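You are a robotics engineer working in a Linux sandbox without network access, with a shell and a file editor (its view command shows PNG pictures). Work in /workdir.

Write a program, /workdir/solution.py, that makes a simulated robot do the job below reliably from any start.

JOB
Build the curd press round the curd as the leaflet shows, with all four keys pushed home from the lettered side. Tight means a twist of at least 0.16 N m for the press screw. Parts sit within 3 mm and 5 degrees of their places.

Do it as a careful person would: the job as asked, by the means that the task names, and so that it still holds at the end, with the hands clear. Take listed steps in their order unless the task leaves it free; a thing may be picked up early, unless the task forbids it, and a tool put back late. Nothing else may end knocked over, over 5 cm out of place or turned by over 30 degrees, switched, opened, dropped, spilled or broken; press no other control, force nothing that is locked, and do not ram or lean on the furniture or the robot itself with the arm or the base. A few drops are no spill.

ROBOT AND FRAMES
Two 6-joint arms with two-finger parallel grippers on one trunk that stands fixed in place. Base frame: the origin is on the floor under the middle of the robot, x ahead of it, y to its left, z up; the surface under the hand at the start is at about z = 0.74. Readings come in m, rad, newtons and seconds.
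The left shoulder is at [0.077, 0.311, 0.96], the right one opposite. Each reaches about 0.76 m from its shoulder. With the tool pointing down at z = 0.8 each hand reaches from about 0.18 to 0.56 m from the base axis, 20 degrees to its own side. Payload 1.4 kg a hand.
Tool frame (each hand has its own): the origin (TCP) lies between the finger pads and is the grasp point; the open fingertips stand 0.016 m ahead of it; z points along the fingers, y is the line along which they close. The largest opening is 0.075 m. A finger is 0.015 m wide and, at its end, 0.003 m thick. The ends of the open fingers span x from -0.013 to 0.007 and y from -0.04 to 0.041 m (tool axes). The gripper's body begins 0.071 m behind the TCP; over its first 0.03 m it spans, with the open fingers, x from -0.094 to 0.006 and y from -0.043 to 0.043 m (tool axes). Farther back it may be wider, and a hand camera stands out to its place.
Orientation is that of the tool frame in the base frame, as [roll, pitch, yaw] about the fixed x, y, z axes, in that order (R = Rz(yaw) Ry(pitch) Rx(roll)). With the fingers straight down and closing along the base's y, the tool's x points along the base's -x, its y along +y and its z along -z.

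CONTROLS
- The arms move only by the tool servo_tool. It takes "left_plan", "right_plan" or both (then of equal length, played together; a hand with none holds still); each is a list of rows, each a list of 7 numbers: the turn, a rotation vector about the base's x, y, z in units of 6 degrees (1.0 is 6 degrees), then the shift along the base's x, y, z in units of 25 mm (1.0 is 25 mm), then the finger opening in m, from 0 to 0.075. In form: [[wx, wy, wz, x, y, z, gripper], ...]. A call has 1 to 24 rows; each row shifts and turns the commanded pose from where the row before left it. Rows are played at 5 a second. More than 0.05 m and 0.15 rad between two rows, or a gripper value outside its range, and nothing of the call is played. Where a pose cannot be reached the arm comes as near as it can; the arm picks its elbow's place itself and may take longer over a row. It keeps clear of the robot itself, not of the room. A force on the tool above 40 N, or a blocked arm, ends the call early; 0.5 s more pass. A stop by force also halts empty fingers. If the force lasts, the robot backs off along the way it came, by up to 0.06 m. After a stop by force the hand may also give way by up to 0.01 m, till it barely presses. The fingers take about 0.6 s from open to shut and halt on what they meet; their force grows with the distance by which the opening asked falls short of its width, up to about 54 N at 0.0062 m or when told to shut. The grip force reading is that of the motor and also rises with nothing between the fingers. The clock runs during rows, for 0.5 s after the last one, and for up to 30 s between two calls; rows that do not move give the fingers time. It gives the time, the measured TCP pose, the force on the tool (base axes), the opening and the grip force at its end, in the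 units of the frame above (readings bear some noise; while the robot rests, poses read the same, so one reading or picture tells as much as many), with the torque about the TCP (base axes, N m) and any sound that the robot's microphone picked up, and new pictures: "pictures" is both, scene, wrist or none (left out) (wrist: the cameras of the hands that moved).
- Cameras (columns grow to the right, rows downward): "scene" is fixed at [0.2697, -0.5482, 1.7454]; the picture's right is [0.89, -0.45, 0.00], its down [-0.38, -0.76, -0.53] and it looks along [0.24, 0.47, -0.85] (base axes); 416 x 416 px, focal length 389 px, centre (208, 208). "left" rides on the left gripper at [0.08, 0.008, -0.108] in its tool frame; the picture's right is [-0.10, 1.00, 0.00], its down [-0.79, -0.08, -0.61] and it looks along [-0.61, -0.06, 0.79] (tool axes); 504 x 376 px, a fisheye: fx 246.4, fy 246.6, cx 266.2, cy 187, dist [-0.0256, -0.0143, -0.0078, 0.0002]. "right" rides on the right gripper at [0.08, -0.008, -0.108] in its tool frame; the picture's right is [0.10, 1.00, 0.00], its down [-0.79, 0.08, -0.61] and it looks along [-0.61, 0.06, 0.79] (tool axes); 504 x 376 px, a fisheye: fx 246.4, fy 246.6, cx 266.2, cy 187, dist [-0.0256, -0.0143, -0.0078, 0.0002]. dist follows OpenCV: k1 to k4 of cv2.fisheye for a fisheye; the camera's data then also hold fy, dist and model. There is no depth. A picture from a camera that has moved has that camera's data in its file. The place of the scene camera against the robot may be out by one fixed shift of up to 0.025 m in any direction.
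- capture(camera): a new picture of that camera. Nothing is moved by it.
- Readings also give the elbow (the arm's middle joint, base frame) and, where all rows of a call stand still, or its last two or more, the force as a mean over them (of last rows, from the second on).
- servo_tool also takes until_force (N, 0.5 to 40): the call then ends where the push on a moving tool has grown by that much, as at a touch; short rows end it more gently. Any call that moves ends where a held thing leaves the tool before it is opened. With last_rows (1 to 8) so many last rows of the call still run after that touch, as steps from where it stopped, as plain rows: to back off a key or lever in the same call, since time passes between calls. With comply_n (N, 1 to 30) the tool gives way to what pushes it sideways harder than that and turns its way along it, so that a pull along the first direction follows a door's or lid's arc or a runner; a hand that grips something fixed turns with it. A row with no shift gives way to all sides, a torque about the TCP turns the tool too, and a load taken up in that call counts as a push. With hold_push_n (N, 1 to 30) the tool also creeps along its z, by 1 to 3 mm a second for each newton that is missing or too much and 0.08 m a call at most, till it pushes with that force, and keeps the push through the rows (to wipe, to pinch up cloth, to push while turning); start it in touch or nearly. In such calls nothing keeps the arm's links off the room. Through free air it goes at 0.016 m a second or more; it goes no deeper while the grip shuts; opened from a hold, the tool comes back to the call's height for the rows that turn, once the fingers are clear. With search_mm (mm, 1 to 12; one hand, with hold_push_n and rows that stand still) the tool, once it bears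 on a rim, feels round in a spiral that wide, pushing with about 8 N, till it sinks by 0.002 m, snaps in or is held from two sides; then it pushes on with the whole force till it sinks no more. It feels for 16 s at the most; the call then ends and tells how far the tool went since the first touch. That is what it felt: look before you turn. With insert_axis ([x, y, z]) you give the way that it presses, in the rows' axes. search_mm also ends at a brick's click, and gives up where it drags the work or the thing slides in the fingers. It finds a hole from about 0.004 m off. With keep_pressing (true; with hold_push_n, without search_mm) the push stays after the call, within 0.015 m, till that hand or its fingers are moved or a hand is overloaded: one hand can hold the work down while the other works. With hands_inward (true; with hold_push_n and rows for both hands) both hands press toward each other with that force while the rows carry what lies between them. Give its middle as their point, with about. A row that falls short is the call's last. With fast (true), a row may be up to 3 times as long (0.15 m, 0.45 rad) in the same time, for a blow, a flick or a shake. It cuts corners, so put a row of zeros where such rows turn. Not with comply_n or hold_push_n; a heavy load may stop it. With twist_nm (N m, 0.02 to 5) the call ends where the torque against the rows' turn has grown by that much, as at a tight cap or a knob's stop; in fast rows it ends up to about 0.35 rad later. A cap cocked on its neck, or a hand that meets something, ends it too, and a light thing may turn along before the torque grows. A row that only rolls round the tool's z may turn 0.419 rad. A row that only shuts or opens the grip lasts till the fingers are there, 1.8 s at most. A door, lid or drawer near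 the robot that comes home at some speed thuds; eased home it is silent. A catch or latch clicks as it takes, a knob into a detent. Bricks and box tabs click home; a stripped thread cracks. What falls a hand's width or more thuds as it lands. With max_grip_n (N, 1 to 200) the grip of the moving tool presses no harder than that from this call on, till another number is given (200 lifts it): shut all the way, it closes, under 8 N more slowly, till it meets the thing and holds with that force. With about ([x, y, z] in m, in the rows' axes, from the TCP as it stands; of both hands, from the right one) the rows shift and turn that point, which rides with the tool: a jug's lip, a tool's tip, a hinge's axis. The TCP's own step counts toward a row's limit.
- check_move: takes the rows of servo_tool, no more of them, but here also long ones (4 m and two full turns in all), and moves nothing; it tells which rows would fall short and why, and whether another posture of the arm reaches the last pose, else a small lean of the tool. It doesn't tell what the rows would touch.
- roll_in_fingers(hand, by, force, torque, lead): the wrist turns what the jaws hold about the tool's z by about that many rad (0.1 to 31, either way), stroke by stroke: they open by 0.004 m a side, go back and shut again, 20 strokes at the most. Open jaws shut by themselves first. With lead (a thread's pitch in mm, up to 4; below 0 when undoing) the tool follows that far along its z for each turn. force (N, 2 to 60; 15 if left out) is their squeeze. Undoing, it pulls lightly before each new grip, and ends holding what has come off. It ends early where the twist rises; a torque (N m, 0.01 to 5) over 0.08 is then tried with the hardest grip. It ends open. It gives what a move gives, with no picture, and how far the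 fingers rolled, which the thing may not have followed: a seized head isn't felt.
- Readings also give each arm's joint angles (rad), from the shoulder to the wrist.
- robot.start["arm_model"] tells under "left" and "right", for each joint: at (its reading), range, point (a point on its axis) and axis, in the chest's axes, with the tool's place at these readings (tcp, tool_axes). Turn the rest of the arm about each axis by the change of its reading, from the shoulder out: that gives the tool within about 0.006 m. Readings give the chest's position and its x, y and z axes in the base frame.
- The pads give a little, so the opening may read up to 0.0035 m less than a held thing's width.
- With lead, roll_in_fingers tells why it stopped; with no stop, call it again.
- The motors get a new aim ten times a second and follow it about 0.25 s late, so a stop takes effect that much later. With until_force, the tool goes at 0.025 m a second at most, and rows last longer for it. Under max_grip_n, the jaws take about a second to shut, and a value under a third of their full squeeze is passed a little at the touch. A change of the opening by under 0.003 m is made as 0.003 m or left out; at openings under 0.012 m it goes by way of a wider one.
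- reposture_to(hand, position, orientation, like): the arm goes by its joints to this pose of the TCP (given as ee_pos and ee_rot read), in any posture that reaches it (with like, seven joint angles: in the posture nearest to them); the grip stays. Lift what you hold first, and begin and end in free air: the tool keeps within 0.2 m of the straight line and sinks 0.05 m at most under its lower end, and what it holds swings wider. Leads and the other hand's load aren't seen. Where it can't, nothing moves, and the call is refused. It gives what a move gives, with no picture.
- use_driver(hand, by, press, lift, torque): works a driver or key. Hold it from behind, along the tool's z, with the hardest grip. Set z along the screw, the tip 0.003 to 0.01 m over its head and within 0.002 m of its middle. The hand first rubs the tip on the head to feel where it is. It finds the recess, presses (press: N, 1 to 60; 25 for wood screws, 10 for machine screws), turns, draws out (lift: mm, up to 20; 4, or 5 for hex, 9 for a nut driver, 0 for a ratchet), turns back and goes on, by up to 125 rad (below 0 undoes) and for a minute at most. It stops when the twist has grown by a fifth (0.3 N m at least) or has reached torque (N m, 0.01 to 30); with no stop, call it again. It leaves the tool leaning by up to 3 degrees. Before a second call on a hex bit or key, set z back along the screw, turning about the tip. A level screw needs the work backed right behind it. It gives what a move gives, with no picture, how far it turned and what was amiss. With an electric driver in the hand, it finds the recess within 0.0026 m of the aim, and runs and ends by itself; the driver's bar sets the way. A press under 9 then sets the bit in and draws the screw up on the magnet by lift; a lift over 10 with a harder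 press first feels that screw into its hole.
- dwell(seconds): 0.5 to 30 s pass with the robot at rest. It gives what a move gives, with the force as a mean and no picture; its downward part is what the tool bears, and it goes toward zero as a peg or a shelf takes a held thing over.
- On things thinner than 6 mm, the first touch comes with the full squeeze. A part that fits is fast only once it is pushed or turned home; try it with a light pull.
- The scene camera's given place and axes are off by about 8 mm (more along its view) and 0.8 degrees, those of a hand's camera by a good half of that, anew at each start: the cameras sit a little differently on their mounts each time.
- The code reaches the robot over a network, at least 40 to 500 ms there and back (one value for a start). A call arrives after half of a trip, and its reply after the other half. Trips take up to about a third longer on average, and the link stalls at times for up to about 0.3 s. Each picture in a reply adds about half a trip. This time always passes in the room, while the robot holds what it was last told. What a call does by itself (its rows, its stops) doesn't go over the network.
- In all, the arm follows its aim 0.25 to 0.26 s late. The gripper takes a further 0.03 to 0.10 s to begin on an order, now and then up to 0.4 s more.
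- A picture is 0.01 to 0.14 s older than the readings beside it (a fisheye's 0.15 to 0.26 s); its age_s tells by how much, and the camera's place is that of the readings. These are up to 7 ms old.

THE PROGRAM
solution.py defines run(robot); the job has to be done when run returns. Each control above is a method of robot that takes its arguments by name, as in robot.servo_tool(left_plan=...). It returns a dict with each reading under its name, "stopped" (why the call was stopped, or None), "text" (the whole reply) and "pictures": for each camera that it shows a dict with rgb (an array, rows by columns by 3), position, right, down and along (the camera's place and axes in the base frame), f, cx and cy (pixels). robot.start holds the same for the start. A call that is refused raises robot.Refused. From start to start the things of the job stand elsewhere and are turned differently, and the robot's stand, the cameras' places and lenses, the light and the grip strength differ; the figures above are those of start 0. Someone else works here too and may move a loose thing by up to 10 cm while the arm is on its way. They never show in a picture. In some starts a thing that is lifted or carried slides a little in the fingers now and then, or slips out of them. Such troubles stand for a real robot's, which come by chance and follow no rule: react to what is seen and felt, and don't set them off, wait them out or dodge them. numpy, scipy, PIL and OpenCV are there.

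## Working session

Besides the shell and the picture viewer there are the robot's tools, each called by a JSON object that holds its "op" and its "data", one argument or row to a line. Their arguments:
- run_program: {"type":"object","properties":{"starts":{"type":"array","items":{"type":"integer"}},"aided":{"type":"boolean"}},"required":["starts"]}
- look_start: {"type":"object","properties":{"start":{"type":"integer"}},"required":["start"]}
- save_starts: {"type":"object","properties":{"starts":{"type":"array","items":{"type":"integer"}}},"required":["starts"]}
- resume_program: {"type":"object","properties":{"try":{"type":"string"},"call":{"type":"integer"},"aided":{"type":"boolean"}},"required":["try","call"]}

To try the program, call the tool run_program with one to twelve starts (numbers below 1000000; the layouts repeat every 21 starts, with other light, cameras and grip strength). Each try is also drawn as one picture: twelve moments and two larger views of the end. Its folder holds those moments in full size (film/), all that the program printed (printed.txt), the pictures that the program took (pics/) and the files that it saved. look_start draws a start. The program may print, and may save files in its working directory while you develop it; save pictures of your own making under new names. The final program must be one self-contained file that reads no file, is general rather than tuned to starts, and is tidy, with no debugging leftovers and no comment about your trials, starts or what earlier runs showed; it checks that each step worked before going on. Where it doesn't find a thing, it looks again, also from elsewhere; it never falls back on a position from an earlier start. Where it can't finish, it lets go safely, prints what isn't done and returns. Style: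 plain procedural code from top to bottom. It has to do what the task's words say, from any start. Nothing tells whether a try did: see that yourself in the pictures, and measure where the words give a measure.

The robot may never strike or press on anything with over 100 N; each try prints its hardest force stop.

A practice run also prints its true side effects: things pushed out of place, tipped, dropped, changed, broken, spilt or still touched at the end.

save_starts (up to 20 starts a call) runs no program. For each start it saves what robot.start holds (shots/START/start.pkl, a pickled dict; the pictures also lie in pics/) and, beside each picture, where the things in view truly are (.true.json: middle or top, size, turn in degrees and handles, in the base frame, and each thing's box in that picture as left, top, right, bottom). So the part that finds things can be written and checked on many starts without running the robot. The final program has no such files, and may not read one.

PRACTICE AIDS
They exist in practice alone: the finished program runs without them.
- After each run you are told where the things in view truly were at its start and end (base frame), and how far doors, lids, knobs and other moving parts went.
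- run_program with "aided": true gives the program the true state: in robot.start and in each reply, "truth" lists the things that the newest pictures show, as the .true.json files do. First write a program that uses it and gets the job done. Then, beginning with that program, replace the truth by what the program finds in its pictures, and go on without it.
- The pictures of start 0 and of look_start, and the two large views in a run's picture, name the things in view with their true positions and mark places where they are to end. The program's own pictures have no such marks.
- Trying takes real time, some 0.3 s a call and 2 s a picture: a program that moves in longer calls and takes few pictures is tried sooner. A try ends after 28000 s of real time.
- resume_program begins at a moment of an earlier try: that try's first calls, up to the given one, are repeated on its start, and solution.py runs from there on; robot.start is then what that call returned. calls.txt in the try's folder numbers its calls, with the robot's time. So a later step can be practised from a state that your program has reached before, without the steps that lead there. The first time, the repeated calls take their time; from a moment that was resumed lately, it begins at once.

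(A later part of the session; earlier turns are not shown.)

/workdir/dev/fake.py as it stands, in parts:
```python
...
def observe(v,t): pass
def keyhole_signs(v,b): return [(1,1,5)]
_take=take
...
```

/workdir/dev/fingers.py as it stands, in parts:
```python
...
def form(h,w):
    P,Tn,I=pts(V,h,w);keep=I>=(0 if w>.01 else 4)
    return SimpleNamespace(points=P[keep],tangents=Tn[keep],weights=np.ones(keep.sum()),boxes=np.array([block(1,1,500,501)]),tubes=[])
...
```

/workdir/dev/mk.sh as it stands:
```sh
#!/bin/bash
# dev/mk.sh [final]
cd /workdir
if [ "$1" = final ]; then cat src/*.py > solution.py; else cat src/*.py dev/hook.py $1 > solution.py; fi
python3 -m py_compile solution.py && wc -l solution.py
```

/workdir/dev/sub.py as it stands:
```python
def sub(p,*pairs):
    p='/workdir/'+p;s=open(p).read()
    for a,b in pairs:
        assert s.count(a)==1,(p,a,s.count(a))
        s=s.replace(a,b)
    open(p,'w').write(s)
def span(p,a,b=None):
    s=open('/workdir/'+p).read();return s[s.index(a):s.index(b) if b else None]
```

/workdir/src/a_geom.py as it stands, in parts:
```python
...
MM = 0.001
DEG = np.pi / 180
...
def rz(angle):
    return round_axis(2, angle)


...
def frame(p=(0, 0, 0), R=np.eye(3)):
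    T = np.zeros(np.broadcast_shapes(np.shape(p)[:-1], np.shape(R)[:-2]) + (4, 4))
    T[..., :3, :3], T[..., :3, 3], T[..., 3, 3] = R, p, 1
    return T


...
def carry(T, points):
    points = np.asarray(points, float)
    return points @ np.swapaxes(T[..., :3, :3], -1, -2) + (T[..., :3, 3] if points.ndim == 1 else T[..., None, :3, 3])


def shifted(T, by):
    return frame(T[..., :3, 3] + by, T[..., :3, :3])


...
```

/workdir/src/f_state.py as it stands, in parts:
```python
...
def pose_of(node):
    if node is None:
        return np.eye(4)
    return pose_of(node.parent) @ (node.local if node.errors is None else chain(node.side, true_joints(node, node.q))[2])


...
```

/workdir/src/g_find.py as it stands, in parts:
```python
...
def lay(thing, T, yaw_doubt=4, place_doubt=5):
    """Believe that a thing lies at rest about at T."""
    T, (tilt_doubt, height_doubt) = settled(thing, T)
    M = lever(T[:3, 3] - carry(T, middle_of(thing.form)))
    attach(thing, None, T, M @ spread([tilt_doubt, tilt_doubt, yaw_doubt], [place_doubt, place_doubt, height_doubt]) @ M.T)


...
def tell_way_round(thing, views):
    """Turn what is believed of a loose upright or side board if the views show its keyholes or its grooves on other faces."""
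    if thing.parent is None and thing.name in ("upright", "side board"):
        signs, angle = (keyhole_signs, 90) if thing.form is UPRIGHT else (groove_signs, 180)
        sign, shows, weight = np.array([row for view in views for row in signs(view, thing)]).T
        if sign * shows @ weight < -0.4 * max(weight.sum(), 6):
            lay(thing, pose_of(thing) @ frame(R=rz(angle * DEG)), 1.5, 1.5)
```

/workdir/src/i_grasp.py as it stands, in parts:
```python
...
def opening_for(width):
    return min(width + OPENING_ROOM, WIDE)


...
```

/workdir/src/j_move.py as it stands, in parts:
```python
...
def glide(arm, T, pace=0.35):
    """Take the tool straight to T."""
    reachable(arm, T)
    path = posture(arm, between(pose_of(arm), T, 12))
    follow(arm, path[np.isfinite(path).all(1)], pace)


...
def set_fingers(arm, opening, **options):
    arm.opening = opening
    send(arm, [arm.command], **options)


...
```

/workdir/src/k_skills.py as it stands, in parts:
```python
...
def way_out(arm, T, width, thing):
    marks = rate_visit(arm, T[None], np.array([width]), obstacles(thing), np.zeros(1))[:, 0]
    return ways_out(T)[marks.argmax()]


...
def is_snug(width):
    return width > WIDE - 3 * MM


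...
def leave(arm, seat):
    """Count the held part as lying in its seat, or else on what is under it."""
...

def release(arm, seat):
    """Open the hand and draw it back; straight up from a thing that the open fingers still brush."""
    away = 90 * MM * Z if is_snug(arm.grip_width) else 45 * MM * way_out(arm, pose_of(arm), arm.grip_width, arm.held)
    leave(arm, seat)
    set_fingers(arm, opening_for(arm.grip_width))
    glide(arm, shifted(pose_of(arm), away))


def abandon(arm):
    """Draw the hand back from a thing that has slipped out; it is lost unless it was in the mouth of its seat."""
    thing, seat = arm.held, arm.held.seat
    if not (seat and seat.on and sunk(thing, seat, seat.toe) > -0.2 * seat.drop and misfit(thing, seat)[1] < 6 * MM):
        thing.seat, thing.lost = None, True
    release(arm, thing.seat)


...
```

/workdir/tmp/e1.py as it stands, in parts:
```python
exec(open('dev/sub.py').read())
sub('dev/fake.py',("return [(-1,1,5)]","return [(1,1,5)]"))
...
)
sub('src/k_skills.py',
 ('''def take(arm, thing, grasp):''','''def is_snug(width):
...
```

```bash
cd /workdir; cat > tmp/e2.py <<'E'
exec(open('dev/sub.py').read())
sub('src/g_find.py',("            lay(thing, pose_of(thing) @ frame(R=rz(angle * DEG)), 1.5, 1.5)\n","            thing.local = thing.local @ frame(R=rz(angle * DEG))\n"))
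E
python3 tmp/e2.py; grep -n "def tell_way_round\|def keyhole_signs\|def groove_signs" src/*.py; sed -i 's/^def keyhole_signs(v,b): return \[(1,1,5)\]/def keyhole_signs(v,b): return [(1,1,5)]\ndef tell_way_round(t,v): pass/' dev/fake.py; dev/mk.sh; python3 dev/refind.py 0 4 13 | sed 's/ranks.*\]//'; grep -E "^ *(11[3-9]|12[0-9]|13[0-9]|14[0-5]) " runs/032_start70/log.txt | grep -vE "find|look" | sed -n '/plan side/,$p' | cut -c1-140 | head -24; grep -E "^ *(11[4-9]|12[0-4]|14[4-9]|15[0-6]) " runs/032_start71/log.txt | grep -vE "find|CURD" | cut -c1-150 | head -60
```

```text
src/g_find.py:306:def keyhole_signs(view, thing):
src/g_find.py:325:def groove_signs(view, board):
src/g_find.py:333:def tell_way_round(thing, views):
2896 solution.py
0 032_start65 5 True 0.61 [ -2.   2. 768.] [-0.01  0.98 -0.2 ]  4s
4 032_start71 5 True 0.58 [  1.  -2. 763.] [-0.    0.98 -0.2 ]  3s
13 031_start66 1 True 0.68 [ -0.  -0. 764.] [-0.15 -0.99 -0.01]  1s
 128  224.7 plan side board left -7.13 staging pt [25. -7. 37.] lean 26 skew 0 seat [419. 389. 820.]
 129  232.4 move l at [467. 147. 813.] len 206 err [1.  0.4 3.9] w 75.0
 130  232.4    CURD 4 T [-1.2  0.1 28.5] est [-0.5  0.8 27.2] tilt 0 yaw 1.0
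 131  234.5 move l at [476. 148. 783.] len 30 err [-3.4  1.9 -1.6] w 75.0
 132  234.5    CURD 4 T [-1.2  0.2 28.5] est [-0.5  0.9 27.2] tilt 0 yaw 1.0
 133  237.1 move l at [491. 150. 787.] len 15 err [-0.1 -0.5 -1.7] w 75.0
 134  238.5 move l at [491. 151. 776.] len 10 err [-0.2  0.5 -0.3] w 75.0
 135  240.0 move l at [487. 145. 775.] len 7 err [-0.3  0.3 -0.6] w 75.0
 136  242.2 move l at [484. 139. 769.] len 10 err [0.5 0.4 1.9] w 75.0
 137  243.6 move l at [484. 139. 768.] len 2 err [ 0.1 -0.1  1.1] w 75.0
 138  244.8 fingers l 0.0 -> 0.0 F 28.0 moved [  4.6 -12.2   6.3]
 139  246.1 fingers l 75.0 -> 74.5 F 0.1 moved [-4.8  6.9 -6.2]
 140  248.1 move l at [466. 145. 807.] len 47 err [-0.2 -1.6 -1.8] w 74.5
 140  248.1 PRINT Trying again: the fingers missed the side board
 141  251.6 move l at [550.  79. 863.] len 121 err [-0.1 -0.4 -0.7] w 74.5
 142  251.6    CURD 4 T [-1.2  0.2 28.5] est [-0.5  0.9 27.2] tilt 0 yaw 1.0
 143  255.3 move l at [ 445.  139. 1002.] len 190 err [ 1.5 -1.2 -0.4] w 74.5
 144  255.3    CURD 4 T [-1.5 -1.2 28.5] est [-0.5  0.9 27.2] tilt 0 yaw 1.0
 144  255.3 plan side board left -7.39 staging pt [25. -7. 37.] lean 0 skew 0 seat [421. 392. 757.]
 145  262.3 move l at [508. 152. 808.] len 206 err [1.1 1.1 2.7] w 74.5
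 114  232.5 look r right  0.79/125/6 d2.8,0.3 | base 0.77/881/4 d0.9,0.1 T d[ -71. -122.  -25.] tilt 82 yaw -4.0
 114  232.5 plan side board right -4.62 staging pt [ 0. -7. 37.] lean 25 skew 0 seat [401. -84. 810.]
 115  240.7 move r at [ 368. -155.  810.] len 202 err [0.2 1.8 0.1] w 75.2
 116  240.7 look r side b 0.75/533/1 d1.3,0.7 T d[-0.  3. -1.] tilt 82 yaw -4.0
 117  243.3 move r at [ 355. -160.  785.] len 26 err [-0.5 -0.  -0.4] w 75.2
 118  243.3 look r side b 0.77/607/2 d0.5,0.3 T d[-0.  3. -1.] tilt 82 yaw -4.0
 119  246.4 move r at [ 347. -169.  790.] len 12 err [-0.6 -0.1  0.4] w 75.2
 120  248.1 move r at [ 347. -169.  777.] len 12 err [-0.7  0.2  0.3] w 75.2
 121  249.8 move r at [ 348. -160.  777.] len 7 err [-0.3  1.5  0.8] w 75.2
 122  252.2 move r at [ 348. -157.  777.] len 11 err [-0.6 -1.5  9.8] w 74.8
 123  253.9 move r at [ 348. -156.  777.] len 10 err [-0.4 -1.1  9.3] w 74.8
 124  256.0 move r at [ 366. -158.  808.] len 38 err [-1.7 -0.9 -1.3] w 75.2
 124  256.0 PRINT Trying again: the fingers do not get round the side board
 144  297.9 look l side b 0.91/315/1 d1.0,0.8 T [ -32.6 -151.8  -14.4] est [ -34.3 -150.3  -17.2] tilt 90 yaw 45.0
 144  297.9    in hand [-27.5  36.8   7.7] [-0.1  0.6  0.5]
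 144  297.9 plan side board left -3.72 staging pt [25.9  -8.72 37.06] lean 24 skew 0 seat [472. 421. 823.]
 144  297.9 CHECKPOINT put
 146  310.6 move l at [440. 396. 823.] len 525 err [-0.4  1.1  1.6] w 73.2
 147  310.6 look l side b 0.69/318/1 d0.3,0.4 T d[-7.  3.  2.] tilt 90 yaw -54.0
 147  310.6    in hand [-27.5  36.9   7.6] [-0.3  0.3  0.4]
 148  313.0 move l at [440. 394. 812.] len 8 err [ 0.1 -0.4  0.5] w 73.2
 149  315.7   set_toe 2 foot [-0.4 -1.5  1.3] rot [-0.1  0.1  0. ] toe [-0.4 -1.5  1.3] F [0. 0. 0.]
 150  318.0   rest_in 2 foot [-5.4 -3.  -4.6] rot [-0.8  1.4  0.3] toe [-5.4 -3.  -4.6] F [ 0.   0.  -1.6]
 151  319.5 fingers l 75.0 -> 75.2 F 0.1 moved [2.  0.9 2.8]
 152  322.4 move l at [437. 392. 888.] len 90 err [-1.2 -0.7 -1.5] w 75.2
 153  322.4 look l side b 0.81/408/2 d0.8,0.8 T d[-7.  4.  0.] tilt 89 yaw 66.0
 153  322.4 fits True foot [-3.4 -1.1 -3.1] rot [ 0.4 -0.3 -0.3] [] -> foot [-3.4 -1.1 -3.1] rot [ 0.4 -0.3 -0.3]
 153  322.4 plan side board left -1.1 direct pt [ 0.  0. 72.] lean 48 skew 0 seat [411. -35. 774.]
 155  331.1 move l at [420. 316. 854.] len 84 err [-0.9 -0.2 -1.8] w 73.2
 156  331.1 look l side b! 0.02/397/1 d0.0,0.0 T d[-6. -6. 46.] tilt 90 yaw 63.0
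```

```bash
cd /workdir; cat > tmp/e2.py <<'E'
exec(open('dev/sub.py').read())
sub('src/k_skills.py',(span('src/k_skills.py','def release(','def abandon('),'''def release(arm, seat):
    """Open the hand and draw it back; straight up and over the top of a thing that the open fingers still brush."""
    if is_snug(arm.grip_width):
        away = (carry(pose_of(arm.held), arm.held.form.points)[:, 2].max() - pose_of(arm)[2, 3] + 35 * MM) * Z
    else:
        away = 45 * MM * way_out(arm, pose_of(arm), arm.grip_width, arm.held)
    leave(arm, seat)
    set_fingers(arm, opening_for(arm.grip_width))
    glide(arm, shifted(pose_of(arm), away))


'''))
E
python3 tmp/e2.py; dev/mk.sh; (timeout 550 python3 dev/fake.py 3 18 > tmp/o1.txt 2>&1 &  WHAT='side board' BOX='[.33,.0],[.55,.45]' timeout 550 python3 dev/flat.py 0 2 4 6 8 10 > tmp/o2.txt 2>&1; wait); cat tmp/o1.txt tmp/o2.txt; python3 -m pyflakes src/*.py 2>/dev/null | head -1; cat src/a_geom.py | head -30; cat src/l_screw.py
```

```text
2899 solution.py
3 [420.   0.] 291 baL0.6 plL0.9 cuL0.0 siL0.6 siL1.1 enL0.5 w5.0 enL0.9 w5.8 foL0.0 paL2.0> paL0.7 w5.0 upR0.4 upR0.8 loR0.3 w5.6 poke loR0.3 poke beR0.8 w5.4 shR0.6 poke shR0.2 w5.1 poke scR2.4> scR0.4 | 1142s 477c 245p cpu36
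18 [460.   0.] 324 baL1.3 plL1.3 cuL0.0 siL1.2> siL0.3 siL1.8> siL0.2 enL1.2 enL1.7 foL0.0 paL0.8 upR1.1> upL0.1 upR0.3 loR0.3 w5.1 poke loR0.3 w5.0 poke beR1.6 w5.5 shR0.6 poke shR0.3 poke scR0.7 | 1186s 495c 256p cpu30
0 flat@[503. 248.] tilt0 siL7.9> siL1.2> siL0.2 flat@[400. 176.] tilt6 siL7.1> siL2.1> siL0.2 w5.1 | 239s cpu20
2 flat@[390. 425.] tilt7 siL3.5> siL0.7 flat@[440. 437.] tilt5 siL3.5> siR1.1 | 203s cpu11
4 flat@[403. 313.] tilt0 siL3.4> siL0.7 flat@[402. 435.] tilt7 siL3.5> siL0.7 w5.0 | 208s cpu11
6 flat@[454. 313.] tilt5 siL3.5> siL0.7 flat@[450. 432.] tilt5 siL3.5> siL0.7 w5.0 | 204s cpu11
8 flat@[340. 352.] tilt0 siL4.0> siL0.8 flat@[446. 123.] tilt6 siL3.9> siR0.8 | 209s cpu12
10 flat@[456. 353.] tilt0 siL3.4> siL0.7 flat@[440. 329.] tilt0 siL3.6> siL0.7 | 202s cpu9
"""Builds the curd press of the leaflet round the curd.

Every part is found by fitting its edges in the pictures of the hand cameras. One Kalman filter holds
the poses of the parts and the errors of the arms, so that each part is put in its place relative to
what it has to fit into. Poses are 4 x 4 matrices, in m and rad.
"""
import itertools
from types import SimpleNamespace

import cv2
import numpy as np
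from scipy.optimize import linprog
from scipy.spatial.transform import Rotation

cv2.setNumThreads(1)

MM = 0.001
DEG = np.pi / 180
TABLE = 0.74
TRAY = 0.75
WIDE = 0.075
HANDS = ("left", "right")
SIDE = {"left": 1, "right": -1}
BOTH = (-1, 1)
X, Y, Z = np.eye(3)
DOWN = np.diag([-1.0, 1.0, -1.0])

job = SimpleNamespace()




# ---------------------------------------------------------------- turning the screw

HANDLE = 58 * MM * Z
PITCH = 2 * MM
FORK = 18 * MM
HOVER = 28 * MM
PLAY = 18 * DEG
TIGHT = 0.45
STROKES = 24


def fork_pose(screw, R):
    return frame(carry(pose_of(screw), HANDLE), R) @ frame(-PAD_POINT * Z)


def over_pad(screw):
    """How far the screw's tip is above the place of the pad's top."""
    return (inv(pose_of(job.base)) @ pose_of(screw))[2, 3] - 91 * MM


def plan_strokes(screw):
    """The arm, and its tool's orientation at the start of a stroke, that leave most room to roll half a turn round the handle."""
    options, solids = [], obstacles(screw)
    for arm, lean, swing in itertools.product(job.arms, range(10, 36, 5), (-20, 0, 20)):
        outward = pose_of(screw)[:3, 3] - pose_of(arm.parent)[:3, 3]
        R = aim(np.arctan2(outward[1], outward[0]) / DEG + swing, lean) @ rz(np.arange(-150, 151, 5) * DEG)
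        over, high, low = (posture(arm, shifted(fork_pose(screw, R), height * Z)) for height in (HOVER, 10 * MM, -over_pad(screw) - 5 * MM))
        free = np.minimum(leeway(high), leeway(low)) * (leeway(over) > 0.04)
        marks = np.full(len(R), -np.inf)
        marks[free > 0.02] = np.minimum(free[free > 0.02] / 0.12, 1) + np.minimum(arm_room(arm, low[free > 0.02], WIDE, solids) / (5 * MM), 1)
        options += [(marks[k - 2:k + 43].min() - lean / 30, arm, R[k]) for k in range(2, len(R) - 42)]
    mark, arm, R = max(options, key=lambda option: option[0])
    if not np.isfinite(mark):
        raise Trouble("no hand can turn the screw")
    return arm, R


def handle_roll(screw, R):
    """The roll from R, within half a turn, at which the fingers lie along the screw's handle."""
    along = R.T @ pose_of(screw)[:3, 0]
    return wrap(np.arctan2(along[1], along[0]) - 80 * DEG, np.pi) + 80 * DEG


def roll_of(arm, R):
    """How far the tool is rolled from R."""
    return wrap(yaw_of(R.T @ pose_of(arm)[:3, :3]) - np.pi / 2) + np.pi / 2


def roll_path(arm, screw, R, end):
    start = roll_of(arm, R)
    angles = np.linspace(start, end, int(abs(end - start) / 0.145) + 2)[1:]
    return np.vstack([arm.q, reachable(arm, fork_pose(screw, R @ rz(angles)))])


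def loosely(move, arm, *arguments, **options):
    """Make a move with the fingers loosely round the handle; a stop, as when they come off it, leaves them as they are."""
    try:
        move(arm, *arguments, **options)
    except Trouble:
        arm.opening = arm.width


def roll(arm, screw, R, end):
    postures = roll_path(arm, screw, R, end)
    loosely(drive, arm, postures, 0 * postures, twist_nm=0.7 * TIGHT)


def stroke(arm, screw, R):
    """Turn the screw as far as the wrist goes, in shorter steps as it nears the pad and bears on it; whether it has become tight."""
    start, firm = roll_of(arm, R), 0
    step, limit = 2 * np.pi if over_pad(screw) > 2.5 * MM else 15 * DEG, np.pi + PLAY
    try:
        for _ in range(40):
            if arm.opening > FORK + 3 * MM:
                loosely(set_fingers, arm, FORK)
            roll(arm, screw, R, min(roll_of(arm, R) + step, limit))
            firm = firm + 1 if arm.twist > TIGHT else 0
            step, limit = (5 * DEG, np.pi + PLAY + 12 * DEG) if arm.twist > 0.4 * TIGHT else (15 * DEG, np.pi + PLAY)
            if firm == 2 or roll_of(arm, R) > limit - 4 * DEG:
                break
        turned = max(roll_of(arm, R) - PLAY - start, 0)
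        screw.local = screw.local @ frame(-turned / (2 * np.pi) * PITCH * Z, rz(-turned))
        loosen(screw, spread([0.3, 0.3, 8], [0.2, 0.2, 0.5]))
    finally:
        set_fingers(arm, WIDE)
    return firm == 2


def tighten(screw, spare):
    """Turn the screw down, half a turn at a time, till it is tight or only spare over the pad; the other hand's camera watches."""
    if job.tight:
        return True
    if job.base.lost:
        seek(job.base)
    arm, R = plan_strokes(screw)
    T = fork_pose(screw, R @ rz(handle_roll(screw, R)))
    make_way(arm, reachable(arm, T)[None])
    travel(arm, shifted(T, HOVER * Z), 40 * MM)
    screens = [part for q in posture(arm, fork_pose(screw, R @ rz(np.arange(0, 3.6, 0.5)))) for part in arm_solids(arm, q, WIDE)]
    watch(other_arm(arm), carry(pose_of(screw), SCREW.points[::20]), lambda ways: 2 * np.abs(ways[:, 2] - 0.3), screens)
    inspect(arm, screw, screw.seat)
    find_handle(screw)
    if abs(handle_roll(screw, R) - roll_of(arm, R)) > 15 * DEG or land(arm, fork_pose(screw, R @ rz(handle_roll(screw, R)))) > 8 * MM:
        glide(arm, shifted(T, HOVER * Z))
        raise Trouble("the screw's handle lies otherwise than was thought")
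    for _ in range(STROKES):
        job.tight = stroke(arm, screw, R) and over_pad(screw) < 3 * MM
        if job.tight or over_pad(screw) < max(spare, -8 * MM):
            break
        follow(arm, roll_path(arm, screw, R, 0))
        inspect(arm, screw, screw.seat)
        find_handle(screw)
        if abs(handle_roll(screw, R)) > 8 * DEG:
            follow(arm, roll_path(arm, screw, R, handle_roll(screw, R)))
    glide(arm, shifted(pose_of(arm), HOVER * Z))
    return job.tight or over_pad(screw) < spare
```

```bash
cd /workdir && cp -r src keep/src_c && cat dev/mk.sh && dev/mk.sh final && wc -l solution.py && python3 -c "import ast;ast.parse(open('solution.py').read())" && grep -n "open(\|pickle\|truth" solution.py | head; ls runs | tail -5
```

```text
#!/bin/bash
# dev/mk.sh [final]
cd /workdir
if [ "$1" = final ]; then cat src/*.py > solution.py; else cat src/*.py dev/hook.py $1 > solution.py; fi
python3 -m py_compile solution.py && wc -l solution.py
2717 solution.py
2717 solution.py
032_start66
032_start67
032_start68
032_start70
032_start71
```

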